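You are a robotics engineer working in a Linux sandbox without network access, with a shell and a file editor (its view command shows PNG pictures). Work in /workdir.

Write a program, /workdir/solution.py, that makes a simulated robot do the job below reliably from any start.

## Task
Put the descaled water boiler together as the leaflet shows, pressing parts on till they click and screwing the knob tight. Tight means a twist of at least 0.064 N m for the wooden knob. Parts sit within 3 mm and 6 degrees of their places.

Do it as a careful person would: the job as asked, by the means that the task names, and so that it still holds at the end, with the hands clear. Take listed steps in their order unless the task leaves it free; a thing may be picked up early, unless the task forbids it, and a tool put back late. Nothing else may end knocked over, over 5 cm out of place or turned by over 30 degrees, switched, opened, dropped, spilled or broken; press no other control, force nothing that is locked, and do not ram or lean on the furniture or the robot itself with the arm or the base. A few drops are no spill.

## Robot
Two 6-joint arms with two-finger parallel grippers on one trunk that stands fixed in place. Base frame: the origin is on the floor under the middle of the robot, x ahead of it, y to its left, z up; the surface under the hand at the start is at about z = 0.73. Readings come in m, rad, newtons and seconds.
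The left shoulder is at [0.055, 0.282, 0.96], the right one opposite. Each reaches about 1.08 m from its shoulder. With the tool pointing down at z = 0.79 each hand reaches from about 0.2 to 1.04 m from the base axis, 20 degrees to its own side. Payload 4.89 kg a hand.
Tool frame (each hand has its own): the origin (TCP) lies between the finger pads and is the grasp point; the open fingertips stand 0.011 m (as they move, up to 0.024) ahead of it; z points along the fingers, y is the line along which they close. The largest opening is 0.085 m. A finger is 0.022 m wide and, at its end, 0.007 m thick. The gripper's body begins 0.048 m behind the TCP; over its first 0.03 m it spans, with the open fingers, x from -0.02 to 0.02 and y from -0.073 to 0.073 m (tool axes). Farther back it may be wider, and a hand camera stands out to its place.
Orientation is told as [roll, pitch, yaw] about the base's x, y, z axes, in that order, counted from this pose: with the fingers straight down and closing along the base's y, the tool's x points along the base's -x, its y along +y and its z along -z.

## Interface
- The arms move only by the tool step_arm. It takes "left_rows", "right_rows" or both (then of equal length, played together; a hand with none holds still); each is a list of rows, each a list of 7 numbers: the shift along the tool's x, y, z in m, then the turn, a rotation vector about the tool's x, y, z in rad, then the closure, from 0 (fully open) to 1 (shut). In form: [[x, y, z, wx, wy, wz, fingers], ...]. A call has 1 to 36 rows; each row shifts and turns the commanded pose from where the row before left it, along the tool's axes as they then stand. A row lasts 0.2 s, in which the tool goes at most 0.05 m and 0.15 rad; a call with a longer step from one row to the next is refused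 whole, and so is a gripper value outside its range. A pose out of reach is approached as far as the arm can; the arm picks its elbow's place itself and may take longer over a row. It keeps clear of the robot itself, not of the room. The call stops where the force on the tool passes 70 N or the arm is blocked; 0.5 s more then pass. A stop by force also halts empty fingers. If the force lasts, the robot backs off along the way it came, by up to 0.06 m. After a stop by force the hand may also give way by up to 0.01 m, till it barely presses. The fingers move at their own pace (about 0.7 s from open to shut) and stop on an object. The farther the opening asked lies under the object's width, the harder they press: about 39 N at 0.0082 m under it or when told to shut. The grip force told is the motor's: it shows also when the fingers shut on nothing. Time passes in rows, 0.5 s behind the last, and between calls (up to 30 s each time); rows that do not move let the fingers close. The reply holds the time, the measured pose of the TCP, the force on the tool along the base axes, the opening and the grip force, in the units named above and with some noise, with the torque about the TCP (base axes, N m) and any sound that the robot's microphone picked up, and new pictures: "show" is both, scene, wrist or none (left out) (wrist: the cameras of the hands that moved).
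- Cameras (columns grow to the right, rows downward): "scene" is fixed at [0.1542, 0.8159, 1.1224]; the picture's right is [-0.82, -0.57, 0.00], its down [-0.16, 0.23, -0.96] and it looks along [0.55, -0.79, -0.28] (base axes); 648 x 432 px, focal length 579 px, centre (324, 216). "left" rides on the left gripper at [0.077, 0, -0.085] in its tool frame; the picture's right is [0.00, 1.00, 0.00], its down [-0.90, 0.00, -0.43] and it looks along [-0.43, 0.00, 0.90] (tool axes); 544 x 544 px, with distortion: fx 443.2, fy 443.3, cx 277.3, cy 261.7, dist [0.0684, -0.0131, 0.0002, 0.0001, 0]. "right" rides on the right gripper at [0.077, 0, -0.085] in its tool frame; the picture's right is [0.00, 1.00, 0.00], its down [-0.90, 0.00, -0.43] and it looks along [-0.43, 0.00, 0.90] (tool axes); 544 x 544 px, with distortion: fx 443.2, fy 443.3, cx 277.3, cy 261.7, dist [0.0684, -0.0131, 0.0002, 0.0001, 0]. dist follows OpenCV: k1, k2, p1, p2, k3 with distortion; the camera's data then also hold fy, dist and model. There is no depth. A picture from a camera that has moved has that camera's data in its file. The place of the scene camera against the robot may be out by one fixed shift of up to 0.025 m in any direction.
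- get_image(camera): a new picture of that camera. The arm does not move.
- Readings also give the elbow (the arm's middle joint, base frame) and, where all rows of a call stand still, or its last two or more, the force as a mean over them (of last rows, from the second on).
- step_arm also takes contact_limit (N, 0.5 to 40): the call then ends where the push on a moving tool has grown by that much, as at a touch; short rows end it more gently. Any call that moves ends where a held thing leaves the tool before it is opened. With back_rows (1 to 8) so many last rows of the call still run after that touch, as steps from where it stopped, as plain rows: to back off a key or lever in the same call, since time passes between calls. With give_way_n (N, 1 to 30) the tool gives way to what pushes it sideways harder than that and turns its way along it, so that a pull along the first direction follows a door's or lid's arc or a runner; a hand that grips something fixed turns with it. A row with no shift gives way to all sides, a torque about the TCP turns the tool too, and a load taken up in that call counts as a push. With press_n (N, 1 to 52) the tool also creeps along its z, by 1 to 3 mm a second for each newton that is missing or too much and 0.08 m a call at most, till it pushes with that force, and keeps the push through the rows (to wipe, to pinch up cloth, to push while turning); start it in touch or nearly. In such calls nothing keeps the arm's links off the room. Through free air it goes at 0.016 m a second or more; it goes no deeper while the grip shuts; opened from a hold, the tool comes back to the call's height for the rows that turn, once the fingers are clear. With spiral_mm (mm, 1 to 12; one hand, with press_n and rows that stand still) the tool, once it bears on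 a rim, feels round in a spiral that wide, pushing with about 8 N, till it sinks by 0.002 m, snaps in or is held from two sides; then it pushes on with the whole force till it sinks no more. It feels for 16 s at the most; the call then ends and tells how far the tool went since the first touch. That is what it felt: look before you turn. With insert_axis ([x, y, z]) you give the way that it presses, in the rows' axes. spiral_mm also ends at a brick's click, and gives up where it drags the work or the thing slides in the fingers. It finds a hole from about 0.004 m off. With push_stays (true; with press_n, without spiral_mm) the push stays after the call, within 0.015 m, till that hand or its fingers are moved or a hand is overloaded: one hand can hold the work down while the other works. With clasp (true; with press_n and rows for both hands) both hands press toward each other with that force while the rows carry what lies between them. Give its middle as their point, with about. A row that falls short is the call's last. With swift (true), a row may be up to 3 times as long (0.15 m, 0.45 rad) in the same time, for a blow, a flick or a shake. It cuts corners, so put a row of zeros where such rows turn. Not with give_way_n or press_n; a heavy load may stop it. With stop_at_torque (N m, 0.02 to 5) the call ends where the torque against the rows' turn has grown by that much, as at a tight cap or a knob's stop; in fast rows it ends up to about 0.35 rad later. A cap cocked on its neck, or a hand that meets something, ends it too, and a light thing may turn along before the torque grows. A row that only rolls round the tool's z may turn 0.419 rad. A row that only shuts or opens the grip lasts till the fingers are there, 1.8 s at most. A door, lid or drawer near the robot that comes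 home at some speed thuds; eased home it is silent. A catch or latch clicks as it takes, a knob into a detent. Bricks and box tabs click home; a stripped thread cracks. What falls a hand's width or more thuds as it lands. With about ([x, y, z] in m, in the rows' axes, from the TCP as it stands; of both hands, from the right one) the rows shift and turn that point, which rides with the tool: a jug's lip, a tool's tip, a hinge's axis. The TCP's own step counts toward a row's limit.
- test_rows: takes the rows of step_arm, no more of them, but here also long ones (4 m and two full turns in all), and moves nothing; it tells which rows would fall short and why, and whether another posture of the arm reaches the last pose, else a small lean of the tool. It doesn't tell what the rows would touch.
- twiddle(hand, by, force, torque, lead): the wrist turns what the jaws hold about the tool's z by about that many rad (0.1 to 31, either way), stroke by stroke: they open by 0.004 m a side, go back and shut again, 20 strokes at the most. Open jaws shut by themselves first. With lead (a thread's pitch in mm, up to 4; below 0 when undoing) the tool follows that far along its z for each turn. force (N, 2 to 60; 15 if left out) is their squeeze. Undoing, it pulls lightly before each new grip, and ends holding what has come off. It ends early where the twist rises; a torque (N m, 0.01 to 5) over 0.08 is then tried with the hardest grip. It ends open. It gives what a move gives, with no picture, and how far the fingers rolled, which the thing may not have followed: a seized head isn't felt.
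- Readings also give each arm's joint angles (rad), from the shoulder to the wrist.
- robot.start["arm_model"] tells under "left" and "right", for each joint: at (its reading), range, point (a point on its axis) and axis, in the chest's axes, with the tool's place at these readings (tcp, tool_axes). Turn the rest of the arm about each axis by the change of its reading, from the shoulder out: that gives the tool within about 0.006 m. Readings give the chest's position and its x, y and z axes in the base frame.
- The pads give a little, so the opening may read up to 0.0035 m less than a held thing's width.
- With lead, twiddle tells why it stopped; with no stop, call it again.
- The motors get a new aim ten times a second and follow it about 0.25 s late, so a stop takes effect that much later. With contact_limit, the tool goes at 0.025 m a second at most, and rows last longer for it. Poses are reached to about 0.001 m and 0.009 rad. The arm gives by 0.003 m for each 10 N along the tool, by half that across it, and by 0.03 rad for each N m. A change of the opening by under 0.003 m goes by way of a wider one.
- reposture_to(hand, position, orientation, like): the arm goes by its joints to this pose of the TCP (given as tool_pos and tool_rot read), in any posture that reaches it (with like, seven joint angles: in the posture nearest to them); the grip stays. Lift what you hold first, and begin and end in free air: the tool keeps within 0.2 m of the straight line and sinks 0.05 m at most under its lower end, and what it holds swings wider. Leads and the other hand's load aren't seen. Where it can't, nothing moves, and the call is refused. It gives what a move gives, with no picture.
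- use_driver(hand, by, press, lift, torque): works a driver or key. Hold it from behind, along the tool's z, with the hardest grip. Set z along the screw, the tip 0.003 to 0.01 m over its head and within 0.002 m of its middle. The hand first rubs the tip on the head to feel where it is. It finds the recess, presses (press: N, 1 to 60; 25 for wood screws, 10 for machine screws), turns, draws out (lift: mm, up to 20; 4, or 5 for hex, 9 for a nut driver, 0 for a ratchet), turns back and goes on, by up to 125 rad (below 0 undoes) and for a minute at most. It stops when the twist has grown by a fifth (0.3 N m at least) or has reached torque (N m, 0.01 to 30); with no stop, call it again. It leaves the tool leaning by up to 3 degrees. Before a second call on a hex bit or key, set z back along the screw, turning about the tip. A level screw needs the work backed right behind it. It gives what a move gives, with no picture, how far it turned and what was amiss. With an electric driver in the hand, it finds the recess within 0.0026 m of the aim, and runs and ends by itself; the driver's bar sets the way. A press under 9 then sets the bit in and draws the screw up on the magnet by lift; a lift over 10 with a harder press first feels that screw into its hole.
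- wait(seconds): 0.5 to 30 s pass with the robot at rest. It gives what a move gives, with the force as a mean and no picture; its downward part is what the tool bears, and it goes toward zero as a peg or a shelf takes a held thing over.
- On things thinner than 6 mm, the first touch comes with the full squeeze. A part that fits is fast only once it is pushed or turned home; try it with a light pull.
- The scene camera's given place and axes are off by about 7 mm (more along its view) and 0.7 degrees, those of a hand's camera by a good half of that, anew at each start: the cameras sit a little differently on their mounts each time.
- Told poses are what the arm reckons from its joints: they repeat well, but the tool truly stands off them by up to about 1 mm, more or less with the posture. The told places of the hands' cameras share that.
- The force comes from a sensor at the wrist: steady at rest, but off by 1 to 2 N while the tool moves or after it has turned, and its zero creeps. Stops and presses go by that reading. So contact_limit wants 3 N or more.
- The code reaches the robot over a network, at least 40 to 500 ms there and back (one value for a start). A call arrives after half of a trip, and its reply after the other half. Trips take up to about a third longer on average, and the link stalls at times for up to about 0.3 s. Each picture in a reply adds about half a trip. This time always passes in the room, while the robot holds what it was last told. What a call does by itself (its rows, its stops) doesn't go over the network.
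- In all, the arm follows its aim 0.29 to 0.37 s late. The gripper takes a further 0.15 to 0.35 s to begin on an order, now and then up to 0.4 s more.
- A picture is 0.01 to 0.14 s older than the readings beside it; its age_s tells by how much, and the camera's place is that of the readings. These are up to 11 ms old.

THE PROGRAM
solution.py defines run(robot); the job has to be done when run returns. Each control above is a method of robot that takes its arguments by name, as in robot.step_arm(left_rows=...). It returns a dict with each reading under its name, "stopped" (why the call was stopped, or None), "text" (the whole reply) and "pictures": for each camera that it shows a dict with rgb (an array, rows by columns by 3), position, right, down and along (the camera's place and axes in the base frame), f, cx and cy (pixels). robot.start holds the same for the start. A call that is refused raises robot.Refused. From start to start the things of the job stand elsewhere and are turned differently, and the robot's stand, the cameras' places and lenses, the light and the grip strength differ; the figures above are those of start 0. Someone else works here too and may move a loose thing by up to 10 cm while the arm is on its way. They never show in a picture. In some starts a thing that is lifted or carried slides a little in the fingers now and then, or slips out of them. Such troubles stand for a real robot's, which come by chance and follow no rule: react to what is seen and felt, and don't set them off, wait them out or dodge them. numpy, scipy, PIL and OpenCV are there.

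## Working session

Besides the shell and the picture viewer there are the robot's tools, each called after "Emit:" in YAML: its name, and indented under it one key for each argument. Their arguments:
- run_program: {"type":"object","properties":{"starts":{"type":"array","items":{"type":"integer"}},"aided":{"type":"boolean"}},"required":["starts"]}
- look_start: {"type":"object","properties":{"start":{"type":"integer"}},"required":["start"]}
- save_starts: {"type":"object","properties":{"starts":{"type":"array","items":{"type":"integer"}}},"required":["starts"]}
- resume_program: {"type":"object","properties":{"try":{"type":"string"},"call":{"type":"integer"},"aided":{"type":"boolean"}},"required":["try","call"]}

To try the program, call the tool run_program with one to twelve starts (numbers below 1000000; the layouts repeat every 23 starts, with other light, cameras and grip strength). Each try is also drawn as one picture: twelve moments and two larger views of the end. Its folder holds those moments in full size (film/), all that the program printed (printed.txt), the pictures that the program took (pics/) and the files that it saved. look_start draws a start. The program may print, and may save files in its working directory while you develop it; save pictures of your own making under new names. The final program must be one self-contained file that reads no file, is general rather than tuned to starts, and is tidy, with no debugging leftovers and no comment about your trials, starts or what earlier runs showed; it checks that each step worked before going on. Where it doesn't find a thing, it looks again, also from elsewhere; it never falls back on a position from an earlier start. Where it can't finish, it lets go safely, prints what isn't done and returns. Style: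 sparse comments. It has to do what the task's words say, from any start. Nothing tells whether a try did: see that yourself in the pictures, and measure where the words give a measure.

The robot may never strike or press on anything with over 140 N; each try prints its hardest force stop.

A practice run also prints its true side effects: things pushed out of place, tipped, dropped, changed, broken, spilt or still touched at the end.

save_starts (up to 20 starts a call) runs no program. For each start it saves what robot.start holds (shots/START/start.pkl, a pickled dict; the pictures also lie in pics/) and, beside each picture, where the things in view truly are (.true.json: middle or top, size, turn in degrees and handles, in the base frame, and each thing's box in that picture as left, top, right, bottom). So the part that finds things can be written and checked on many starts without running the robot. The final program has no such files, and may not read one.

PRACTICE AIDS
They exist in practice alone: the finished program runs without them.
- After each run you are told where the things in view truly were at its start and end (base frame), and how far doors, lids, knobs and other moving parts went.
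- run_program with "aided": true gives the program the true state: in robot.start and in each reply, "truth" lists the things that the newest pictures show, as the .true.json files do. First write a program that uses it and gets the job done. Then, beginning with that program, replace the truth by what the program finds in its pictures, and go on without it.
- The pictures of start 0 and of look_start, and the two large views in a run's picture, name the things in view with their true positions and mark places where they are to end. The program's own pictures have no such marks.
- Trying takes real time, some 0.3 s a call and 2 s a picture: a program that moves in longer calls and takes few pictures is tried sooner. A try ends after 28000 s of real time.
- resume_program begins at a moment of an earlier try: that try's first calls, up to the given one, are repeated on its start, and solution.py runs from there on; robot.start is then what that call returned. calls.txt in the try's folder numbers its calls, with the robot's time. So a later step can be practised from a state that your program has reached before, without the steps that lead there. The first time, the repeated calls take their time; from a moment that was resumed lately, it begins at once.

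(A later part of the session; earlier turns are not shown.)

```bash
cd /workdir && cat src/c_parts.py src/d_view.py
```

```text
def body_shape():
    blocks = [box((54, 81.8), (-10.7, 10.7), (104.5, 122)), box((61, 81.8), (-10.7, 10.7), (9, 30))]
    lines = [rectangle((67.55, 76.45), (-6.4, 6.4), z) for z in (30, 122)]
    lines.append([(-49, 21.5, 139.2), (-79.2, 0, 139.2), (-49, -21.5, 139.2)])
    for s in (-1, 1):
        blocks.append(box((-47.8, -34.1), (13.9 * s, 22.5 * s), (58, 107.8)))
        lines += [[(x, 13.9 * s, 60), (x, 13.9 * s, 106)] for x in (-41.3, -37.3)]
    wall = [(0, 12), (63.6, 12), (63.6, 22.5), (61.1, 22.5), (54.5, 127), (53, 128.9), (51.5, 128), (59, 24), (0, 24)]
    return Shape(blocks, [(0, wall)], lines, [(0, 61.2, 22.5), (30, 2.6, 35.2)], [(51.4, 138.1, 2.3)],
                 [[(-78, 0, 138.5), (-52, 19, 138.5), (-52, -19, 138.5), (-56, 0, 105)]], gap=1.5)


def filter_shape():
    plate = [(x, s * y, z) for x in (-1.75, 1.75) for s in (-1, 1) for y, z in ((18, 65.6), (18, 2.2), (15.8, 0))]
    mesh = [[(x, y, z) for y, z, _ in rectangle((-14.1, 14.1), (6.6, 46.9), 0)] for x in (-1.75, 1.75)]
    return Shape([plate, box((1.75, 20), (-7, 7), (49.7, 62))], lines=mesh)


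def handle_shape():
    sides = [[(61, 122.2), (61, 140), (119.2, 140), (119.2, 122.2)],
             [(119.2, 140), (127.1, 140), (134.9, 132.5), (138.8, 117.5), (119.2, 110)],
             [(138.8, 117.5), (119.2, 110), (135.8, 54.5), (118.4, 62)],
             [(135.8, 54.5), (118.4, 62), (116.9, 30.2), (105.5, 44.7)],
             [(116.9, 30.2), (105.5, 44.7), (66.7, 30.2), (66.7, 44.7)]]
    pegs = [box((68.1, 75.9), (-5.8, 5.8), zs) for zs in ((107.6, 122.2), (13.2, 30.2))]
    return Shape([slab(s, 12) for s in sides] + pegs, lines=[rectangle((93.7, 116.3), (-6.3, 6.3), 140)],
                 rings=[(74.6, 4, 140)], gap=1.5)


def turned_shape(profile, rings, gap=1.2):
    return Shape(lathes=[(0, [(0, 0), *profile, (0, profile[-1][1])])], rings=[(0, r, z) for r, z in rings],
                 gap=gap, smooth=True)


def board_shape(holders, **marks):
    return Shape([box((-135, 135), (-145, 145), (0, 8)), *holders], gap=3, **marks)


def finger_tip(gap):
    """How far the fingertips stand ahead of the TCP at this opening."""
    return np.sqrt(0.05715 ** 2 - (gap / 2 - 0.0049) ** 2) - 0.0326


def pad_shape(gap):
    z, lines, plain = finger_tip(gap) / MM + 0.15, [], []
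    for s in (-1, 1):
        inner, seam, outer = (s * (gap / MM / 2 + d) for d in (-0.05, 1.5, 6.55))
        lines += [[(11, seam, z - 4), (11, seam, z - 37.4), (11, outer, z - 37.4), (11, outer, z - 4)],
                  [(7, inner, z), (-7, inner, z)], [(-11, inner, z - 4), (-11, inner, z - 37.4)],
                  [(9.6, inner, z - 1.4), (9.6, outer, z - 1.4)]]
        plain.append(box((-11, 11), (inner, outer), (z - 37.4, z - 4)))
    return Shape(lines=lines, plain=plain, gap=0.9)


def finger_blocks(gap):
    y, z = gap / MM / 2, finger_tip(gap) / MM
    link = [(x, v, w) for half, v, w in ((14, y + 1, z - 36), (14, y + 33, z - 41), (20, 8, -70), (14, 64 + y / 4, -72))
            for x in (-half, half)]
    finger = [box((-11, 11), (y, y + 6.8), (z - 38, z)), box((-8, 8), (y + 6, y + 13), (z - 38, z - 6.5)), np.array(link)]
    return finger + [block * (1, -1, 1) for block in finger]


def palm_blocks():
    barrel = np.vstack([ring(0, 40, z, 10)[0] for z in (-102, -200)])
    camera = slab([(63, -95), (89, -84), (99, -105), (75, -116), (30, -135)], 16)
    return [box((-20, 20), (-38, 38), (-102, -48)), box((-20, 20), (-75, 75), (-93, -70)),
            box((-56, -30), (-20, 20), (-120, -83)), barrel, camera]


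class Side:
    """A place to grip a part: its middle, the closing line, the width, and the half sizes of the bearing patch."""

    def __init__(self, middle, across, width, half, up=Z, cost=0):
        self.T, self.width, self.cost = pose(np.array(middle) * MM, frame(up, across)), width * MM, cost
        xs, zs = (np.linspace(-h, h, min(2 * int(h) + 1, 15)) for h in half)
        self.patch = box(xs, [0], zs) * MM


class Kind:
    """A part, in mm and degrees.

    seat: its place in the body's frame; it meets that place entry higher up, coming in from aside.
    spins: how many turns about its z look alike; rests: the sides it can lie on, handiest first.
    floor, lean: the lowest level of the fingers and the greatest lean of the tool while it goes on.
    press: where the fingertips press it home; slack: how high over its seat it may be let go.
    drop: how far the fingers may reach under it when it is laid down.
    tint: log(red / green), log(blue / green), their leeway, and whether it is lighter or darker than its ground.
    """

    def __init__(self, name, shape, seat, entry, spins, rests, sides, floor, lean, tint, press, slack=0, aside=0, drop=-1):
        self.name, self.shape, self.seat = name, shape, pose(np.array(seat) * MM)
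        self.spins = [pose(R=rot(Z * 2 * np.pi * i / spins)) for i in range(spins)]
        self.round = spins > 2
        self.rests, self.sides, self.tint = unit(rests), sides, tint
        self.entry, self.aside, self.floor, self.lean = entry * MM, aside * MM, floor * MM, lean * DEG
        self.press, self.slack, self.drop = np.array(press) * MM, slack * MM, drop * MM
        self.size = np.median(np.ptp(shape.corners, axis=0))


BODY = body_shape()
BULK = Shape(lathes=[(0, [(0, 0), (64, 0), (64, 23), (61, 23), (58, 70), (55, 141), (0, 141)])],
             plain=[block / MM for block in BODY.blocks])
LID_BOARD = board_shape([box((-96, -44), (-9, 9), (8, 28))], lines=[rectangle((-88.6, -51.4), (-2.4, 2.4), 28)])
HANDLE_BOARD = board_shape([box((-83, -57), (-88, -52), (8, 16)), box((39, 61), (-81, -59), (8, 16))],
                           lines=[rectangle((-76.3, -63.7), (-81.3, -58.7), 16)])
PEG = np.array([-70, -89, 8]) * MM

FILTER = Kind("scale filter", filter_shape(), seat=(-39.3, 0, 62), entry=46, spins=1,
              rests=[(0.93, 0, -0.36), -X, (0.52, 0.85, 0), (0.52, -0.85, 0)],
              sides=[Side((0, 0, 55), Y, 36, (0, 10)), Side((13, 0, 56), Y, 14, (6, 5), cost=0.3),
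                     Side((0, 0, 32.8), Z, 65.6, (15, 0), X, 0.5)],
              floor=44, lean=50, tint=(-0.45, 0.38, 0.25, 0), press=(5.3, 0, 65.6), slack=38, drop=6)
TUBE = Kind("steam tube", turned_shape([(6.8, 0), (6.8, 103)], [(6.8, 0), (6.8, 103), (4.2, 103)]),
            seat=(30, 0, 23), entry=13, spins=24, rests=[-Z, X], sides=[Side((0, 0, 94), Y, 13.6, (0, 8))],
            floor=84, lean=5, tint=(0, -0.08, 0.16, 1), press=(0, 0, 103))
HANDLE = Kind("handle", handle_shape(), seat=(0, 0, 0), entry=18, aside=28, spins=1, rests=[Y, -Y],
              sides=[Side((127.8, 0, 82), X, 19.5, (11, 11), (0.03, 0, 1))],
              floor=40, lean=50, tint=(-0.03, 0, 0.25, -1), press=(72, 0, 140))
COVER = Kind("switch cover", Shape([box((-13.2, 13.2), (-8.4, 8.4), (9, 19)), box((-10.9, 10.9), (-5.8, 5.8), (0, 9))]),
             seat=(105, 0, 131), entry=9, spins=2, rests=[-Z, Y, X, Z],
             sides=[Side((0, 0, 14), Y, 16.8, (12, 4)), Side((0, 0, 14), X, 26.4, (7, 4), cost=0.2)],
             floor=7, lean=60, tint=(-0.03, 0, 0.16, 1), press=(0, 0, 19), slack=3.5)
LENS = Kind("lamp lens", turned_shape([(3, 0), (3.5, 1), (3.5, 8), (6.8, 8), (6.8, 18.2), (5, 19.2), (2.5, 20)],
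                                      [(3, 0), (6.8, 8)], 1),
            seat=(74.6, 0, 132), entry=8, spins=24, rests=[-Z, X, Z], sides=[Side((0, 0, 13.2), Y, 14, (0, 4))],
            floor=6, lean=60, tint=(0.8, -0.95, 0.45, 0), press=(0, 0, 20), slack=3.5)
LID = Kind("lid", turned_shape([(47, 0), (47, 7), (53.7, 7), (53.7, 11.2), (35, 17), (13.9, 18), (13.9, 28), (2.5, 28),
                                (2.5, 36.6)], [(47, 0), (53.7, 7), (53.7, 11.2), (13.9, 18), (13.9, 28), (2.5, 36.6)]),
           seat=(0, 0, 133), entry=7, spins=24, rests=[-Z], sides=[Side((0, 0, 23), Y, 27.8, (0, 4))],
           floor=19, lean=5, tint=(-0.03, 0, 0.25, -1), press=(0, 0, 36.6))
KNOB = Kind("knob", turned_shape([(9.8, 0), (10, 2), (14.8, 10), (14.8, 21.5), (14.2, 22.6)], [(2.9, 0), (14.2, 22.6)]),
            seat=(0, 0, 161), entry=9, spins=24, rests=[-Z, X, Z], sides=[Side((0, 0, 15.7), Y, 29.6, (0, 5))],
            floor=8, lean=5, tint=(0.34, -0.52, 0.16, 0), press=(0, 0, 22.6))
KINDS = [FILTER, TUBE, HANDLE, COVER, LENS, LID, KNOB]


# ---------------------------------------------------------------- pictures

def sample(image, uv):
    flat = np.ascontiguousarray(uv, np.float32).reshape(-1, 2)
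    padded = np.vstack([flat, np.zeros((-len(flat) % 512 or 512, 2), np.float32)]).reshape(-1, 512, 2)
    out = cv2.remap(image, padded, None, cv2.INTER_LINEAR, borderMode=cv2.BORDER_REPLICATE)
    return out.reshape((-1,) + image.shape[2:])[:len(flat)].reshape(uv.shape[:-1] + image.shape[2:])


class Mount:
    """How a camera truly sits against its told place."""

    def __init__(self):
        self.offset = np.eye(4)


class View:
    def __init__(self, picture, mount):
        u, _, v = np.linalg.svd(np.column_stack([picture["right"], picture["down"], picture["along"]]))
        self.told = pose(picture["position"], u @ v)
        self.mount = mount
        self.focal = np.array([picture["f"], picture.get("fy", picture["f"])], float)
        self.centre = np.array([picture["cx"], picture["cy"]], float)
        self.dist = np.array(picture.get("dist", np.zeros(5)), float)
        self.rgb = np.asarray(picture["rgb"], np.uint8)
        self.size = np.array(self.rgb.shape[1::-1])
        self.free = np.ones(self.rgb.shape[:2], np.uint8)
        self.screens = []
        self._slopes, self._ridges = None, {}

    def between_fingers(self, tool, gap):
        fingers = Shape(plain=finger_blocks(gap))
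        self.screens = [(fingers, tool)]
        self.free = 1 - cv2.dilate(self.silhouette(fingers, tool), np.ones((9, 9), np.uint8))

    @property
    def T(self):
        return self.told @ self.mount.offset

    @property
    def eye(self):
        return self.T[:3, 3]

    @property
    def slopes(self):
        if self._slopes is None:
            log = np.log(cv2.GaussianBlur(self.rgb.astype(np.float32), (0, 0), 0.7) + 25)
            self._slopes = [cv2.Sobel(log, cv2.CV_32F, dx, 1 - dx, scale=1 / 8) for dx in (1, 0)]
        return self._slopes

    def pixels(self, q):
        x, y = (q[..., i] / np.maximum(q[..., 2], 0.01) for i in (0, 1))
        k1, k2, p1, p2, k3 = self.dist
        r2 = np.minimum(x * x + y * y, 1.5)
        k = 1 + r2 * (k1 + r2 * (k2 + r2 * k3))
        return np.stack([x * k + 2 * p1 * x * y + p2 * (r2 + 2 * x * x),
                         y * k + 2 * p2 * x * y + p1 * (r2 + 2 * y * y)], -1) * self.focal + self.centre

    def project(self, pts):
        return self.pixels(apply(inv(self.T), pts))

    def rays(self, uv):
        K = np.array([[self.focal[0], 0, self.centre[0]], [0, self.focal[1], self.centre[1]], [0, 0, 1]])
        xy = cv2.undistortPoints(np.asarray(uv, float).reshape(-1, 1, 2), K, self.dist)[:, 0]
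        return unit(np.column_stack([xy, np.ones(len(xy))]) @ self.T[:3, :3].T)

    def on_level(self, uv, z):
        rays = self.rays(uv)
        return self.eye + rays * ((z - self.eye[2]) / np.minimum(rays[:, 2:], -1e-3))

    def shows(self, uv, margin=4):
        return ((uv > margin) & (uv < self.size - 1 - margin)).all(-1)

    def silhouette(self, shape, T):
        mask = np.zeros(self.rgb.shape[:2], np.uint8)
        for piece in shape.pieces:
            uv = np.clip(self.project(apply(T, piece)), -4000, 4000)
            cv2.fillConvexPoly(mask, cv2.convexHull(np.int32(uv * 8)), 1, shift=3)
        return mask

    def edges_of(self, shape, T, others=()):
        """The visible edge points of a placed shape: in its frame, in pixels, and their pixel normals."""
        pts, tans = shape.outline(apply(inv(T), self.eye))
        world = apply(T, pts)
        uv = self.project(world)
        seen = self.shows(uv)
        for other, place in (*self.screens, *others):
            if other is not shape:
                seen &= ~other.hides(apply(inv(place), world), apply(inv(place), self.eye))
        pts, uv = pts[seen], uv[seen]
        along = unit(self.project(apply(T, pts + 0.1 * MM * tans[seen])) - uv)
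        return pts, uv, np.column_stack([-along[:, 1], along[:, 0]])

    def contrast(self, uv, normals):
        gx, gy = (sample(g, uv) for g in self.slopes)
        nx, ny = normals[..., :1], normals[..., 1:]
        return np.maximum(norm(gx * nx + gy * ny) - 0.5 * norm(gy * nx - gx * ny), 0)

    def find_edges(self, uv, normals, reach):
        """Offset along each normal to the likeliest edge in the picture, and how clear it is."""
        steps = np.arange(-np.ceil(reach) - 1, np.ceil(reach) + 1.1)
        along = np.column_stack([normals[:, 1], -normals[:, 0]])[:, None]
        line = uv[:, None] + steps[:, None] * normals[:, None]
        c = sum(self.contrast(line + s * along, normals[:, None]) for s in (-1, 0, 1)) / 3
        before, mid, after = c[:, :-2], c[:, 1:-1], c[:, 2:]
        clear = mid ** 2 / (mid ** 2 + 0.03 ** 2)
        merit = clear * mid ** 0.3 * np.exp(-(steps[1:-1] / reach) ** 2) * (mid >= before) * (mid > after)
        at = np.arange(len(uv)), merit.argmax(1)
        bend = np.minimum(before[at] - 2 * mid[at] + after[at], -1e-9)
        fine = np.clip(0.5 * (before[at] - after[at]) / bend, -0.5, 0.5)
        return steps[1:-1][at[1]] + fine, clear[at] * (merit[at] > 0)

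    def ridges(self, slack):
        """For eight directions, how clear an edge runs within slack pixels of each pixel."""
        if not self._ridges:
            (gx, gy), maps = self.slopes, []
            for a in np.arange(8) * np.pi / 8:
                nx, ny = np.float32(level(a)[:2])
                c = np.maximum(norm(gx * nx + gy * ny) - 0.5 * norm(gy * nx - gx * ny), 0)
                before, after = (np.roll(c, (round(s * ny), round(s * nx)), (0, 1)) for s in (-1, 1))
                maps.append(np.uint8(np.minimum(1000 * c, 255) * (c >= before) * (c >= after)))
            self._ridges[0] = np.array(maps)
        if slack not in self._ridges:
            disc = cv2.getStructuringElement(cv2.MORPH_ELLIPSE, (2 * slack + 1,) * 2)
            clear = np.uint8(255 - 255 / (1 + (np.arange(256) / (20 + 8 * slack)) ** 2))
            maps = np.array([cv2.GaussianBlur(clear[cv2.dilate(m, disc)], (0, 0), 0.5 * slack) for m in self._ridges[0]])
            maps[:, [0, -1]] = maps[:, :, [0, -1]] = 60
            self._ridges[slack] = maps
        return self._ridges[slack]
```

```bash
cd /workdir && cat src/j_job.py
```

```text
# ---------------------------------------------------------------- the job

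class Job(Bench):
    def awkwardness(self, body, ground):
        """How unhandy this place of the body is for the parts that are still to go on."""
        handle = apply(body, HANDLE.shape.corners)
        outline = apply(body, self.whole(BULK).corners)
        cost = 12 * ground.intrusion(handle)
        for kind, T in self.loose.items():
            bulk = np.vstack([outline, handle]) if KINDS.index(kind) > KINDS.index(HANDLE) else outline
            cost += 80 * max(0.045 - outside(bulk, apply(T, kind.shape.corners)).min(), 0)
            if kind is HANDLE:
                up = np.sign(T[2, 1]) * Y
                tools = [pose((0.128, 0.013 * up[1], 0.09), frame(-up - Z, -up[1] * X))]
            else:
                top = apply(kind.seat, kind.press) + 0.01 * Z
                tools = [pose(top, rot(Z * a) @ DOWN) for a in (0, np.pi)]
            cost += min(6, *(strain(hand.arm, body @ tool, ground) + 1.5 * (hand is not self.handiest(T[:3, 3]))
                             for hand in self.hands for tool in tools))
        return cost

    def arrange(self, effort):
        """Slides and turns the body to a handier place if that gains more than the effort."""
        ground = Ground(self.boards + self.parts(), self.far)
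        limit = self.awkwardness(self.body, ground) - effort
        note('awkward', round(limit + effort, 2))  #DEV
        if limit < 1:
            return False
        pts = skin([piece / MM for piece in self.whole(BULK).pieces if piece[:, 2].min() < 0.11], 7) + 3 * MM * Z
        shifts = [0 * Z] + [r * level(a) for r in (0.04, 0.09) for a in np.arange(2, 7) * np.pi / 4]
        ways = []
        for shift, turn in itertools.product(shifts, np.arange(-6, 7) * np.pi / 6):
            way = [shifted(self.body, t * shift) @ pose(R=rot(Z * t * turn)) for t in np.linspace(0, 1, 25)]
            if outside(self.table, way[-1][:3, 3]) < -0.1 and all(ground.room(apply(T, pts), ground.near) > 0 for T in way[2:]):
                cost = self.awkwardness(way[-1], ground) + 0.2 * abs(turn) + 6 * norm(shift)
                if cost < limit:
                    ways.append((-cost, (cost, way)))
        if LID in self.fitted:
            width, holds = 0.0278, [pose(0.176 * Z, rot(Z * a) @ DOWN) for a in np.arange(8) * np.pi / 4]
        else:
            width, holds = 0.004, [pose(0.0525 * level(a * DEG) + 0.149 * Z, frame(-Z, s * level(a * DEG)))
                                   for a in (-100, -65, 65, 100) for s in (-1, 1)]
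        moves = []
        for (cost, way), hand, hold in itertools.product(best(ways, 6), self.hands, holds):
            tools = np.array(way) @ hold
            cost += max(strain(hand.arm, tool, ground) for tool in tools[::6])
            if cost < np.inf and abs(np.diff(hand.arm.joints(tools)[:, 5])).max() < 1:
                moves.append((-cost, (hand, tools, way[-1])))
        for hand, tools, goal in best(moves):
            note('arrange', hand.side, show(self.body), show(goal), round(self.awkwardness(goal, ground), 2))  #DEV
            self.shift_body(hand, tools, width, goal)
        return bool(moves)

    def shift_body(self, hand, tools, width, goal):
        hand.opening, before = width + 0.02, self.body
        self.go(hand, shifted(tools[0], 0.07 * Z))
        if not self.track_body([hand.look()]) or norm((self.body - before)[:3, 3]) > 5 * MM:
            self.see_body(hand)
            raise Trouble("the body has moved")
        tools = self.body @ inv(before) @ tools
        if hand.move(shifted(tools[0], 0.03 * Z), tools[0], contact_limit=5):
            raise Trouble("the fingers met something at the body")
        hand.fingers(0)
        if not hand.move(*(shifted(tool, 0.01 * Z) for tool in tools), step=0.005, turn=0.08, contact_limit=12):
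            hand.move(tools[-1], step=0.003)
        moved = hand.T @ inv(tools[0]) @ self.body
        self.body = pose((*moved[:2, 3], TABLE), rot(Z * heading(moved[:3, 0])))
        self.release(hand, Z, 0.02)
        self.see_body(hand)

    def plan(self, kind):
        ground, T = self.ground(kind), self.loose[kind]
        plan = direct_plan(kind, T, self.hands, ground, self.body)
        note('direct', kind.name, round(plan.cost, 2))  #DEV
        if plan.cost > 3:
            detour = detour_plan(kind, T, self.hands, ground, self.body, ground.open_spots(self.area))
            note('detour', round(detour.cost, 2), detour.hand and show(detour.goal))  #DEV
            plan = min(plan, detour, key=lambda p: p.cost)
        note('plan', plan.hand and (plan.hand.side, (plan.grip.hold[:3, 3] / MM).round(1), plan.grip.hold[:3, 2].round(2), plan.grip.tool[:3, 2].round(2), plan.grip.tool[:3, 0].round(2)))  #DEV
        return plan

    def pick(self, kind, hand, grip, score):
        hand.opening = grip.width + PLAY
        self.go(hand, shifted(grip.tool, 0.03 * Z))
        view = hand.look()
        T = refine(kind.shape, grip.part, [view], (3, 3, 0.01, 0.01, 0.01, 0.01 if kind.round else 1.5), (8, 5, 3, 2))
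        note('hover', view.name, round(support(kind.shape, T, [view], self.boiler()), 2), ((T - grip.part)[:2, 3] / MM).round(1))  #DEV
        keep([view], kind.shape, T)  #DEV
        if support(kind.shape, T, [view], self.boiler()) < 0.5 * score:
            raise Trouble(f"the {kind.name} has moved")
        tool = T @ grip.hold
        hand.move(shifted(tool, 0.025 * Z), tool, contact_limit=5)
        if hand.T[2, 3] - tool[2, 3] > 2.5 * MM:
            raise Trouble(f"the fingers met something at the {kind.name}")
        hand.fingers(0)
        if abs(hand.gap - grip.width) > 3.5 * MM:
            raise Trouble(f"the fingers missed the {kind.name}")
        off = inv(hand.T) @ tool
        hand.load = Load(kind, pose(off[:3, 3] * (1, 0, 1), rot(rotvec(off) * Y)) @ inv(grip.hold), grip.width, T)
        del self.loose[kind]
        hand.move(shifted(hand.aim, 0.035 * Z), step=0.012)

    def in_hand(self, hand, view):
        """Measures how the part sits in the fingers, where it may have slid."""
        (shape, before), = hand.carried()
        at = hand.T @ pose((0, 0, finger_tip(hand.gap) - 8 * MM))
        T = refine(shape, before, [view], (1, 0.3, 0.4, 0.2, 0.7, 0.3), (6, 4, 3, 2), self.boiler(), at)
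        D = inv(at) @ T @ inv(before) @ at  #DEV
        note('in hand', view.name, round(support(shape, T, [view], self.boiler()), 2), (D[:3, 3] / MM).round(1), (rotvec(D) / DEG).round(1), against_truth(hand.load.kind, T))  #DEV
        keep([view], shape, T)  #DEV
        hand.load.held = inv(hand.T) @ T

    def from_aside(self, hand, view):
        """Measures the held part in the other hand's picture, which shows its lean better."""
        (shape, before), = hand.carried()
        view.screens += [(Shape(plain=finger_blocks(hand.gap) + palm_blocks()), hand.T), (shape, before)]
        at = hand.T @ pose((0, 0, finger_tip(hand.gap) - 8 * MM))
        fits = [refine(shape, turned(before, a * DEG * at[:3, 1], at[:3, 3]), [view], (1, 1, 1, 0.3, 3, 0.3),
                       (5, 3, 2, 1.5), self.boiler(), at) for a in range(-6, 7, 3)]
        T, = best([(support(shape, T, [view], self.boiler()), T) for T in fits])
        D = inv(at) @ T @ inv(before) @ at  #DEV
        note('aside', view.name, round(support(shape, T, [view], self.boiler()), 2), (D[:3, 3] / MM).round(1), (rotvec(D) / DEG).round(1), against_truth(hand.load.kind, T))  #DEV
        keep([view], shape, T)  #DEV
        hand.load.held = inv(hand.T) @ T

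    def release(self, hand, away, play=PLAY):
        hand.load = None
        hand.fingers(hand.gap + play)
        hand.move(shifted(hand.aim, 0.035 * away), step=0.012)

    def put_down(self, hand, goal):
        load = hand.load
        self.go(hand, shifted(goal @ inv(load.held), 0.02 * Z))
        with contextlib.suppress(Trouble):
            self.in_hand(hand, hand.look())
        tool = goal @ inv(load.held)
        hand.move(shifted(tool, 0.012 * Z))
        hand.move(shifted(tool, -0.003 * Z), step=1.2 * MM, contact_limit=3)
        self.loose[load.kind] = goal
        self.release(hand, Z)

    def present(self, hand, seat):
        """Brings the part to just above its place, checking the body and the grip on the way."""
        load, kind = hand.load, hand.load.kind
        high, low = max(0.155 - apply(seat, kind.shape.corners)[:, 2].min(), kind.entry + 0.03), kind.entry + 4 * MM

        def tool(aside, up):
            T = self.body @ shifted(seat, (aside, 0, up)) @ inv(load.held)
            if not hand.arm.reaches(T) or stop_short(kind, seat @ inv(load.held), load.width) > kind.slack + 2 * MM:
                raise Trouble(f"the {kind.name} cannot go on as it is held")
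            return T

        def look(watcher, enough):
            view = watcher.look()
            (self.in_hand if watcher is hand else self.from_aside)(hand, view)
            return self.track_body([view], enough)

        for _ in range(3):
            watcher = hand
            self.go(hand, tool(kind.aside, high))
            if kind is HANDLE:
                self.in_hand(hand, hand.look())
                there = not hand.move(tool(kind.aside, high), tool(kind.aside, low), contact_limit=4)
                watcher = self.onlooker(hand) if there else hand
                there = there and look(watcher, 0.2 if watcher is hand else 0.4)
            else:
                there = look(hand, 0.42)
            if there and not hand.move(tool(kind.aside, low), tool(0, low), contact_limit=4) and look(watcher, 0.2):
                return
            self.withdraw(hand)
            self.look_round()
        raise Trouble(f"the {kind.name} cannot be brought to its place")

    def withdraw(self, hand):
        """Takes the held part up and off the boiler."""
        kind = hand.load.kind
        self.park(self.other(hand))
        aside, off, up = (inv(self.body @ kind.seat) @ hand.T @ hand.load.held)[:3, 3]
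        if np.hypot(aside, off) < 0.04:
            clear = shifted(hand.aim, max(kind.entry + 5 * MM - up, 0) * Z)
            hand.move(clear, shifted(clear, max(kind.aside - aside, 0) * self.body[:3, 0]), step=0.006)

    def insert(self, hand, seat):
        """Feels for the opening and lets the part in as far as the fingers allow; tells if they allow all of it."""
        load, kind = hand.load, hand.load.kind
        tool = self.body @ seat @ inv(load.held)
        short = stop_short(kind, seat @ inv(load.held), load.width)
        for r, a in [(0, 0)] + [(r, a) for r, n in ((1.2, 6), (2.4, 10)) for a in np.arange(n) * 2 * np.pi / n]:
            aside = r * MM * level(a)
            hand.move(shifted(tool, aside + (kind.entry + 2.5 * MM) * Z))
            hand.move(shifted(tool, aside + max(short, MM) * Z), step=0.8 * MM, contact_limit=3 if kind is KNOB else 6)
            over = hand.T[2, 3] - tool[2, 3]
            note('probe', r, round(a, 1), 'over', round(over / MM, 1), 'short', round(short / MM, 1), ((hand.T - tool)[:2, 3] / MM).round(1), hand.sounds)  #DEV
            if self.catch_thread(hand) if kind is KNOB else not hand.stopped or over < max(kind.entry - 8 * MM, kind.entry / 2):
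                return short < 0
        raise Trouble(f"the {kind.name} does not go in")

    def push(self, hand, level):
        """Presses down, harder each time, till the part snaps; the tool is then at about that level."""
        for force in (10, 22, 38):
            if "snap" not in hand.sounds:
                hand.move(shifted(hand.aim, (level - hand.aim[2, 3] - force * 0.6 * MM) * Z), step=1.2 * MM, contact_limit=force)
                note('push', force, round((hand.T[2, 3] - level) / MM, 1), hand.sounds)  #DEV
                if hand.T[2, 3] < level - 3 * MM:
                    break

    def press(self, kind, hand):
        """Presses the part home with the shut fingertips."""
        ground = self.ground()
        tool = min((pose(apply(kind.seat, kind.press) + finger_tip(0) * Z, rot(Z * a) @ DOWN) for a in (0, np.pi)),
                   key=lambda T: strain(hand.arm, self.body @ T, ground))
        self.loose[kind] = shifted(self.body @ kind.seat, kind.entry * Z)
        self.go(hand, shifted(self.body @ tool, (kind.entry + 0.025) * Z))
        view = hand.look()
        view.screens.append((kind.shape, self.body @ kind.seat))
        self.track_body([view])
        T = refine(kind.shape, self.body @ kind.seat, [view], (0.2, 0.2, 5, 0.5, 0.5, 0.5), (12, 8, 5, 3, 2), self.boiler())  #DEV
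        note('sits', view.name, round(support(kind.shape, T, [view], self.boiler()), 2), ((inv(self.body @ kind.seat) @ T)[:3, 3] / MM).round(1))  #DEV
        keep([view], kind.shape, T, self.boiler())  #DEV
        tool = self.body @ tool
        hand.fingers(0)
        hand.move(shifted(tool, 5 * MM * Z), contact_limit=4)
        self.push(hand, tool[2, 3])
        over = hand.T[2, 3] - tool[2, 3]
        hand.move(shifted(hand.aim, 0.04 * Z))
        return over

    def catch_thread(self, hand):
        """Turns the knob under a light push, then tries with a light pull whether the thread has taken it."""
        turn = min(hand.arm.high[5] - hand.arm.flip[1] * hand.arm.joints(hand.T)[5], 2.5)
        start = hand.T
        hand.move(hand.aim @ pose(R=rot(Z * turn)), press_n=4)
        hand.move(shifted(hand.T, 4 * MM * Z), step=0.6 * MM, contact_limit=3)
        note('thread', turn, hand.stopped, (hand.T - start)[:3, 3] / MM)  #DEV
        return bool(hand.stopped)

    def screw(self, hand):
        hand.load = None
        for _ in range(5):
            hand.read(self.robot.twiddle(hand=hand.side, by=20, lead=0.8, force=30, torque=0.12))
            note('twiddle', (hand.T[:3, 3] - self.body[:3, 3]) / MM, hand.stopped, hand.reply.get('fingers rolled'), hand.sounds)  #DEV
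            if hand.stopped:
                break
        hand.aim, hand.opening = hand.T, hand.gap
        return "twist" in hand.stopped

    def put_on(self, hand, seat):
        kind = hand.load.kind
        self.present(hand, seat)
        hand.sounds = ""
        free = self.insert(hand, seat)
        done = kind is KNOB and self.screw(hand)
        if free and kind not in (FILTER, HANDLE, KNOB):
            self.push(hand, (self.body @ seat @ inv(hand.load.held))[2, 3])
        self.release(hand, -hand.T[:3, 2])
        if kind is not KNOB and "snap" not in hand.sounds:
            done = abs(self.press(kind, hand)) < MM and kind is FILTER
        if not (done or "snap" in hand.sounds):
            raise Lost(f"the {kind.name} did not go home")
        self.loose.pop(kind, None)
        self.fitted.append(kind)
        after(self, hand, kind)  #DEV

    def attempt(self, kind):
        score = self.see_part(kind)
        plan = self.plan(kind)
        if plan.cost > 4 and self.arrange(1 if plan.hand is None else 2):
            return
        if plan.hand is None:
            raise Trouble(f"there is no way to take the {kind.name}")
        self.pick(kind, plan.hand, plan.grip, score)
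        (self.put_on if plan.direct else self.put_down)(plan.hand, plan.goal)

    def back_off(self):
        """Lays down what is held and lifts the hands."""
        for hand in self.hands:
            if hand.load:
                with contextlib.suppress(Trouble):
                    self.withdraw(hand)
                    self.put_down(hand, hand.load.origin)
            if hand.T[2, 3] < 0.95 or hand.load:
                self.release(hand, Z)

    def persist(self, step, done, tries):
        for _ in range(tries):
            try:
                step()
                if done():
                    return
            except (Trouble, self.robot.Refused) as trouble:
                print(f"trying again: {trouble}")
                note('TROUBLE', trouble)  #DEV
                self.back_off()
        raise Lost("too many tries")


def run(robot):
    job = Job(robot)
    try:
        job.first_look(0)
        job.persist(lambda: job.arrange(2), lambda: True, 3)
        for kind in KINDS:
            job.persist(lambda: job.attempt(kind), lambda: kind in job.fitted, 4)
    except Lost as reason:
        print(f"giving up: {reason}")
        note('LOST', reason)  #DEV
    job.park(*job.hands)
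    verdict(job)  #DEV
```

```bash
cd /workdir && cat src/e_fit.py src/f_hand.py
```

```text
# ---------------------------------------------------------------- fitting shapes to pictures

UNITS = np.repeat([MM, DEG], 3)
FLAT = (10, 10, 0.01, 0.01, 0.01, 10)
LEVEL = (5, 5, 2, 0.01, 0.01, 10)
LOOSE = (5, 5, 2, 4, 4, 10)


def edge_terms(view, shape, T, reach, others=()):
    """World points on the shape's edges, pixels per metre across them, their offsets and how clear they are."""
    pts, uv, normals = view.edges_of(shape, T, others)
    world = apply(T, pts)
    rate = ((view.project(world + 0.1 * MM * np.eye(3)[:, None]) - uv) * normals).sum(-1).T / (0.1 * MM)
    return (world, rate, *view.find_edges(uv, normals, reach))


def leverage(world, rate, at):
    return np.hstack([rate @ at[:3, :3], np.cross(world - at[:3, 3], rate) @ at[:3, :3]]) * UNITS


def nudge(x):
    return pose(x[:3] * MM, rot(x[3:] * DEG))


def robust_step(J, offsets, clear, reach, spread, gone):
    prior, x = 1 / np.array(spread, float) ** 2, np.zeros(len(gone))
    for scale in (0.6, 0.4, 0.3):
        w = clear / (1 + ((offsets - J @ x) / (scale * reach)) ** 2)
        x = np.linalg.solve(J.T @ (J * w[:, None]) + np.diag(prior), J.T @ (w * offsets) - prior * gone)
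    return x


def refine(shape, T, views, spread, reaches=(5, 3, 2, 1.5), others=(), at=None):
    """The pose near T that fits the edges best; spread (mm, degrees) is how free it is along and about the axes of at."""
    at = pose(apply(T, shape.middle)) if at is None else at
    gone = np.zeros(6)
    for reach in reaches:
        world, rate, offsets, clear = map(np.concatenate, zip(*(edge_terms(v, shape, T, reach, others) for v in views)))
        x = robust_step(leverage(world, rate, at), offsets, clear / (1 + len(clear) / (80 * len(views))), reach, spread, gone)
        gone += x
        T = at @ nudge(x) @ inv(at) @ T
    return T


def calibrate(views, body=None, reaches=(8, 5, 3, 2, 1.5)):
    """Fits the camera's mount to the finger pads and, along with its pose, to the body."""
    mount, gone = views[0].mount, np.r_[np.zeros(6), views[0].mount.offset[:3, 3] / MM, rotvec(views[0].mount.offset) / DEG]
    for reach in reaches:
        terms = []
        for view in views:
            view.screens = []
            world, rate, offsets, clear = edge_terms(view, pad_shape(view.gap), view.tool, reach)
            terms.append((np.hstack([np.zeros((len(world), 6)), -leverage(world, rate, view.T)]), offsets, clear))
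            view.between_fingers(view.tool, view.gap)
            if body is not None:
                world, rate, offsets, clear = edge_terms(view, BODY, body, reach)
                terms.append((np.hstack([leverage(world, rate, body), -leverage(world, rate, view.T)]), offsets, clear))
        x = robust_step(*map(np.concatenate, zip(*terms)), reach, (10, 10, 0.2, 0.03, 0.03, 10, 2, 2, 2, 0.1, 0.1, 0.1), gone)
        gone += x
        mount.offset = mount.offset @ nudge(x[6:])
        body = None if body is None else body @ nudge(x[:6])
    return body


def support(shape, T, views, others=()):
    """The share of the shape's edges that the pictures show."""
    _, _, offsets, clear = map(np.concatenate, zip(*(edge_terms(v, shape, T, 2, others) for v in views)))
    return (clear * np.exp(-(offsets / 1.3) ** 2)).sum() / (len(clear) + 10)


def evidence(shape, T, view, others=()):
    """The length of the shape's edges that the picture shows, less a part of the length that it does not."""
    world, _, offsets, clear = edge_terms(view, shape, T, 2, others)
    cell = 1.5 * shape.gap * view.focal[0] / norm(apply(T, shape.middle) - view.eye)
    _, index, crowd = np.unique(np.rint(view.project(world) / cell) @ (1, 1e4), return_inverse=True, return_counts=True)
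    return ((clear * np.exp(-(offsets / 1.3) ** 2) - 0.2) / crowd[index]).sum() * cell


def scan(shape, T, views, span, step, others=(), axes=(X, Y)):
    """The best shift of a placed shape along two axes within span, and its score."""
    line = np.arange(-round(span / step), round(span / step) + 1) * step
    shifts = box(line, line, [0])[:, :2] @ np.array(axes)
    total, count = np.zeros(len(shifts)), 8
    for view in views:
        pts, _, normals = view.edges_of(shape, T, others)
        if len(pts):
            skip = len(pts) // 70 + 1
            world, normals = apply(T, pts[::skip]), normals[::skip]
            slack = int(np.clip(round(0.7 * step * view.focal[0] / norm(world[0] - view.eye)), 1, 8))
            uv = np.clip(np.rint(view.project(world + shifts[:, None])), 0, view.size - 1).astype(int)
            turn = np.rint(heading(normals.T) * 8 / np.pi).astype(int) % 8
            total += skip * view.ridges(slack)[turn, uv[..., 1], uv[..., 0]].sum(1) / 255
            count += skip * len(world)
    return total.max() / count, shifted(T, shifts[total.argmax()])


def best(scored, n=1):
    return [item for _, item in sorted(scored, key=lambda pair: -pair[0])[:n]]


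def slides(shape, T, view, at, spread, others=()):
    """Fits of a part that may have slid and swung between the pads, which bear at at."""
    tries = [scan(shape, turned(T, a * DEG * at[:3, 1], at[:3, 3]), [view], 0.012, MM, others, at[:3, [0, 2]].T)
             for a in range(-30, 31, 3)]
    return [refine(shape, start, [view], spread, (6, 4, 3, 2), others, at) for start in (T, *best(tries, 4))]


def resting(kind, down, yaw, xy, z):
    T = pose(R=rot(Z * yaw) @ rot(swing(down, -Z)))
    return shifted(T, [*(xy[:2] - apply(T, kind.shape.middle)[:2]), z - apply(T, kind.shape.corners)[:, 2].min()])


def identify(kind, xy, levels, views, span, others=()):
    """Tries every way the part can lie near xy; gives the best supported poses with their support."""
    fits = []
    for down in kind.rests:
        turns = 1 if kind.round and abs(down[2]) > 0.99 else 36 if kind is HANDLE else 18
        tries = [scan(kind.shape, resting(kind, down, 2 * np.pi * i / turns, xy, z), views, span, max(2 * MM, span / 9), others)
                 for i in range(turns) for z in levels]
        for T in best(tries, 4):
            T = refine(kind.shape, T, views, FLAT, (8, 5, 4), others)
            for spread, doubt in ((LEVEL, 0), (LOOSE, 0.06)):
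                fit = refine(kind.shape, T, views, spread, (6, 4, 3, 2, 1.5), others)
                fits.append((support(kind.shape, fit, views, others) - doubt, fit))
    return fits


# ---------------------------------------------------------------- finding things

def likeness(view, tint):
    """For each pixel, how well it matches a tint."""
    red, blue, leeway, lighter = tint
    rgb = cv2.blur(view.rgb, (3, 3))
    r, g, b = np.log(rgb.astype(np.float32) + 5).transpose(2, 0, 1)
    like = np.exp(-((r - g - red) ** 2 + (b - g - blue) ** 2) / leeway ** 2)
    if lighter > 0:
        like *= np.clip((b - np.log(cv2.medianBlur(rgb[..., 2], 151) + np.float32(5))) / 0.3, 0, 1)
    if lighter < 0:
        like *= np.clip((np.percentile(g, 75) - g - 0.6) / 0.5, 0, 1)
    return like


def table_map(views, images, z, screens, step=3 * MM):
    """Points at height z and the mean of what the images show there (nan where unseen)."""
    pts = np.dstack(np.meshgrid(np.arange(0.25, 1.05, step), np.arange(-0.7, 0.7, step), z, indexing="ij"))
    total, count = np.zeros((2, *pts.shape[:2]))
    for view, image in zip(views, images):
        free = view.free.copy()
        for screen in screens:
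            free[view.silhouette(*screen) > 0] = 0
        uv = view.project(pts)
        seen = view.shows(uv) & (sample(free, uv) > 0)
        total += sample(image, uv) * seen
        count += seen
    return pts, total / np.where(count > 0, count + 0.2, np.nan)


def peaks(pts, values, apart, count):
    top = (values == ndimage.maximum_filter(values, 2 * int(apart) + 1)) & (values > 0.015)
    return best(zip(values[top], pts[top]), count)


def outside(polygon, pts):
    """How far the points lie outside the convex hull of the polygon's corners, seen from above."""
    sides = ConvexHull(polygon[:, :2]).equations
    return (pts[..., :2] @ sides[:, :2].T + sides[:, 2]).max(-1)


def find_table(views):
    pts, like = table_map(views, [likeness(v, (0.09, -0.33, 0.2, 0)) for v in views], TABLE, (), 6 * MM)
    patches, _ = ndimage.label(ndimage.binary_opening(like > 0.4, iterations=2))
    return pts[patches == np.bincount(patches[patches > 0]).argmax()]


def candidates(kind, views, z, screens, area, likely):
    """Spots of the part's colour and size within area, those near the likely region first."""
    pts, like = table_map(views, [likeness(v, kind.tint) for v in views], z, screens)
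    like, cells = np.nan_to_num(like) * (outside(area, pts) < 0.005), kind.size / (3 * MM)
    blobs = ndimage.gaussian_filter(like, 0.35 * cells) - 1.3 * ndimage.gaussian_filter(like, 1.2 * cells)
    return peaks(pts, blobs * np.interp(outside(likely, pts), (0.03, 0.15), (1, 0.4)), cells, 8)


def colour_match(kind, T, views):
    shares = []
    for view in views:
        inside = view.silhouette(kind.shape, T) * view.free > 0
        shares.append(likeness(view, kind.tint)[inside].sum() / (inside.sum() + 1))
    return min(np.mean(shares) / 0.25, 1)


def seeing(views, point, screens, count=3):
    """The nearest views that show the point."""
    def shown(view):
        return view.shows(view.project(point), 15) and not any(
            shape.hides(apply(inv(T), [point]), apply(inv(T), view.eye))[0] for shape, T in (*screens, *view.screens))
    return best([(-norm(v.eye - point), v) for v in views if shown(v)], count)


def find_boards(views, screens):
    bluish = [np.clip(2 * likeness(v, (-0.1, 0.02, 0.25, 0)), 0, 1) * 2 - 1 for v in views]
    pts, like = table_map(views, bluish, BOARD_TOP, screens, 5 * MM)
    like, grid = np.float32(np.nan_to_num(like)), box(*[np.arange(-44, 45) * 5] * 2, [0])
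    yaws, scores = np.arange(-44, 45, 2) * DEG, []
    for yaw in yaws:
        outside = (abs(grid @ rot(Z * yaw))[:, :2] - (135, 145)).max(1).reshape(89, 89)
        kernel = -np.clip(outside / 4, -1, 1) * (abs(outside) < 20)
        scores.append(cv2.filter2D(like, -1, kernel / abs(kernel).sum()))
    spots = np.dstack([pts[..., :2], yaws[np.argmax(scores, 0)]])
    boards = []
    for x, y, yaw in peaks(spots, np.max(scores, 0), 50, 2):
        near = seeing(views, np.array([x, y, BOARD_TOP]), (), 4)
        T = refine(HANDLE_BOARD, pose((x, y, TABLE), rot(Z * yaw)), near, FLAT, (12, 8, 5, 3), screens)
        ways = [(shape, T @ pose(R=rot(Z * a))) for shape in (LID_BOARD, HANDLE_BOARD) for a in (0, np.pi)]
        boards += best([(support(*way, near, screens), way) for way in ways])
    return boards


def place_body(shape, T, views, others=()):
    """Finds the body's turn about an axis near T's; gives its support and pose."""
    tries = [scan(shape, T @ pose(R=rot(Z * a * DEG)), views, 2 * MM, 2 * MM, others) for a in range(0, 360, 5)]
    fits = [refine(shape, T, views, FLAT, others=others) for T in best(tries, 3)]
    return max(((support(shape, T, views, others), T) for T in fits), key=lambda pair: pair[0])


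def find_body(shape, views, others=()):
    found = []
    for point in box(np.arange(0.44, 0.96, 0.08), np.arange(-0.28, 0.3, 0.08), [TABLE]):
        near = best([(-norm(v.project(point + 0.1 * Z) - v.size / 2), v) for v in views], 3)
        score, T = scan(shape, pose(point), near, 0.04, 4 * MM, others)
        found.append((score, (T, near)))
    fits = [place_body(shape, refine(shape, T, near, FLAT, (6, 4), others), near, others) for T, near in best(found, 3)]
    return max(fits, key=lambda pair: pair[0])


# ---------------------------------------------------------------- arms

class Arm:
    """Closed-form kinematics in the elbow-up posture; the left arm is the right one mirrored."""

    def __init__(self, start, side):
        model = start["arm_model"][side]
        joints = [0, 1, 3, 4, 5, 6]
        point, axis = np.array(model["point"])[joints], np.array(model["axis"])[joints]
        self.flip = np.array([1.0, -1.0 if side == "left" else 1.0, 1.0])
        self.base = point[0] + start["chest position"]
        self.upper, self.fore = (norm(np.cross(point[i + 1] - point[i], axis[1])) for i in (1, 2))
        self.aside = abs((point[4] - point[0]) @ axis[1])
        self.wrist = abs((point[5] - point[3]) @ axis[4])
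        self.tool = abs((model["tcp"] - point[4]) @ axis[5])
        self.low, self.high = np.array(model["range"])[joints].T + [[0.12], [-0.12]]
        self.low[[2, 3, 4]] = 0.4, 0.0, 0.45
        self.high[[3, 4]] = 3.8, 2.7

    def joints(self, T):
        p, x, z = (T[..., :3, 3] - self.base) * self.flip, T[..., :3, 0] * self.flip, T[..., :3, 2] * self.flip
        w = p - self.tool * z
        q1 = np.arctan2(w[..., 1], w[..., 0]) - np.arcsin(np.minimum(self.aside / norm(w[..., :2]), 1))
        ahead = np.stack([np.cos(q1), np.sin(q1), 0 * q1], -1)
        side = np.cross(Z, ahead)
        link = unit(np.cross(z, side))
        w = w - self.wrist * link
        r, h = (w * ahead).sum(-1), w[..., 2]
        q3 = np.arccos(np.clip((r * r + h * h - self.upper ** 2 - self.fore ** 2) / (2 * self.upper * self.fore), -1, 1))
        q2 = np.arctan2(r, h) - np.arctan2(self.fore * np.sin(q3), self.upper + self.fore * np.cos(q3))
        q4 = q2 + q3 + np.arctan2(link[..., 2], (link * ahead).sum(-1))
        q5 = np.arccos(np.clip((z * side).sum(-1), -1, 1))
        q6 = np.arctan2((np.cross(x, link) * z).sum(-1), -(link * x).sum(-1))
        return np.stack([q1, q2, q3, q4, q5, q6], -1)

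    def reaches(self, T):
        q = self.joints(T)
        return ((q > self.low) & (q < self.high)).all(-1)

    def chain(self, q):
        """Elbow, forearm's end, the two wrist joints and the tool's pose."""
        ahead = level(q[0])
        side = np.cross(Z, ahead)
        pitch = q[3] - q[1] - q[2]
        link = ahead * np.cos(pitch) + Z * np.sin(pitch)
        z = side * np.cos(q[4]) + np.cross(side, link) * np.sin(q[4])
        x = rot(z * q[5]) @ -link
        steps = [self.upper * (ahead * np.sin(q[1]) + Z * np.cos(q[1])),
                 self.fore * (ahead * np.sin(q[1] + q[2]) + Z * np.cos(q[1] + q[2])),
                 self.aside * side, self.wrist * link, self.tool * z]
        pts = self.base + np.cumsum(steps, 0) * self.flip
        x, z = x * self.flip, z * self.flip
        return pts[:4], pose(pts[4], np.column_stack([x, np.cross(z, x), z]))


class Load:
    """A part in a hand: its pose in the tool's frame, and where it was taken from."""

    def __init__(self, kind, held, width, origin):
        self.kind, self.held, self.width, self.origin = kind, held, width, origin


class Hand:
    def __init__(self, robot, side):
        self.robot, self.side = robot, side
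        self.arm = Arm(robot.start, side)
        self.home = pose((0.4, 0.54 if side == "left" else -0.54, 1.08), DOWN)
        self.mount = Mount()
        self.sounds, self.load = "", None
        self.read(robot.start)
        self.aim, self.opening = self.T, WIDE
        self.camera = inv(self.T) @ View(robot.start["pictures"][side], self.mount).told

    def read(self, reply):
        R = Rotation.from_euler("xyz", reply[self.side + "_tool_rot"]).as_matrix() @ DOWN
        self.T = pose(reply[self.side + "_tool_pos"], R)
        self.force = np.array(reply[self.side + "_wrist_force"])
        self.torque = np.array(reply[self.side + "_ft_torque"])
        self.gap = reply[self.side + "_finger_gap"]
        self.stopped = reply["stopped"] or ""
        self.sounds += str(reply.get("heard") or "")
        self.reply = reply  #DEV

    def rows(self, targets, step=0.048, turn=0.145):
        closure = np.clip(1 - self.opening / WIDE, 0, 1)
        rows, T = [], self.aim
        for target in targets:
            d, w = target[:3, 3] - T[:3, 3], rotvec(inv(T) @ target)
            n = int(np.ceil(max(norm(d) / step, norm(w) / turn, 1)))
            rows += [[*(d @ T[:3, :3] @ rot(w * i / n) / n), *(w / n), closure] for i in range(n)]
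            T = target
        return np.array(rows).tolist()

    def arrive(self, target):
        """Keeps track of the commanded pose, round which the measured one scatters."""
        if self.stopped:
            way = unit(target[:3, 3] - self.aim[:3, 3])
            target = shifted(target, way * (way @ (self.T - target)[:3, 3]))
        off, twist = (self.T - target)[:3, 3], rotvec(inv(target) @ self.T)
        share = 0.4 if norm(off) < 2 * MM and norm(twist) < 0.015 else 1
        self.aim = shifted(target, share * off) @ pose(R=rot(share * twist))

    def move(self, *targets, step=0.048, turn=0.145, **options):
        """Gives why the move was stopped, if it was."""
        rows = self.rows(targets, step, turn)
        for i in range(0, len(rows), 36):
            self.read(self.robot.step_arm(**{self.side + "_rows": rows[i:i + 36]}, **options))
            if self.stopped:
                break
        log_move(self, targets[-1], rows, options)  #DEV
        self.arrive(targets[-1])
        if self.load and ("left the tool" in self.stopped or self.gap < 0.3 * self.load.width):
            name, self.load = self.load.kind.name, None
            raise Trouble(f"the {name} slipped out of the fingers")
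        return self.stopped

    def fingers(self, opening):
        self.opening = min(opening, WIDE)
        self.move(self.aim)

    def bulk(self):
        gaps = sorted((round(self.gap, 3), round(self.opening or self.gap, 3)))
        load = [apply(self.load.held, self.load.kind.shape.corners)] if self.load else []
        return np.vstack([*gripper_points(*gaps), *load])

    def carried(self):
        return [(self.load.kind.shape, self.T @ self.load.held)] if self.load else []

    def look(self, picture=None):
        view = View(picture or self.robot.get_image(camera=self.side)["pictures"][self.side], self.mount)
        view.tool, view.gap, view.told = self.T, self.gap, self.T @ self.camera
        view.between_fingers(self.T, self.gap)
        view.screens += self.carried()
        return view
```

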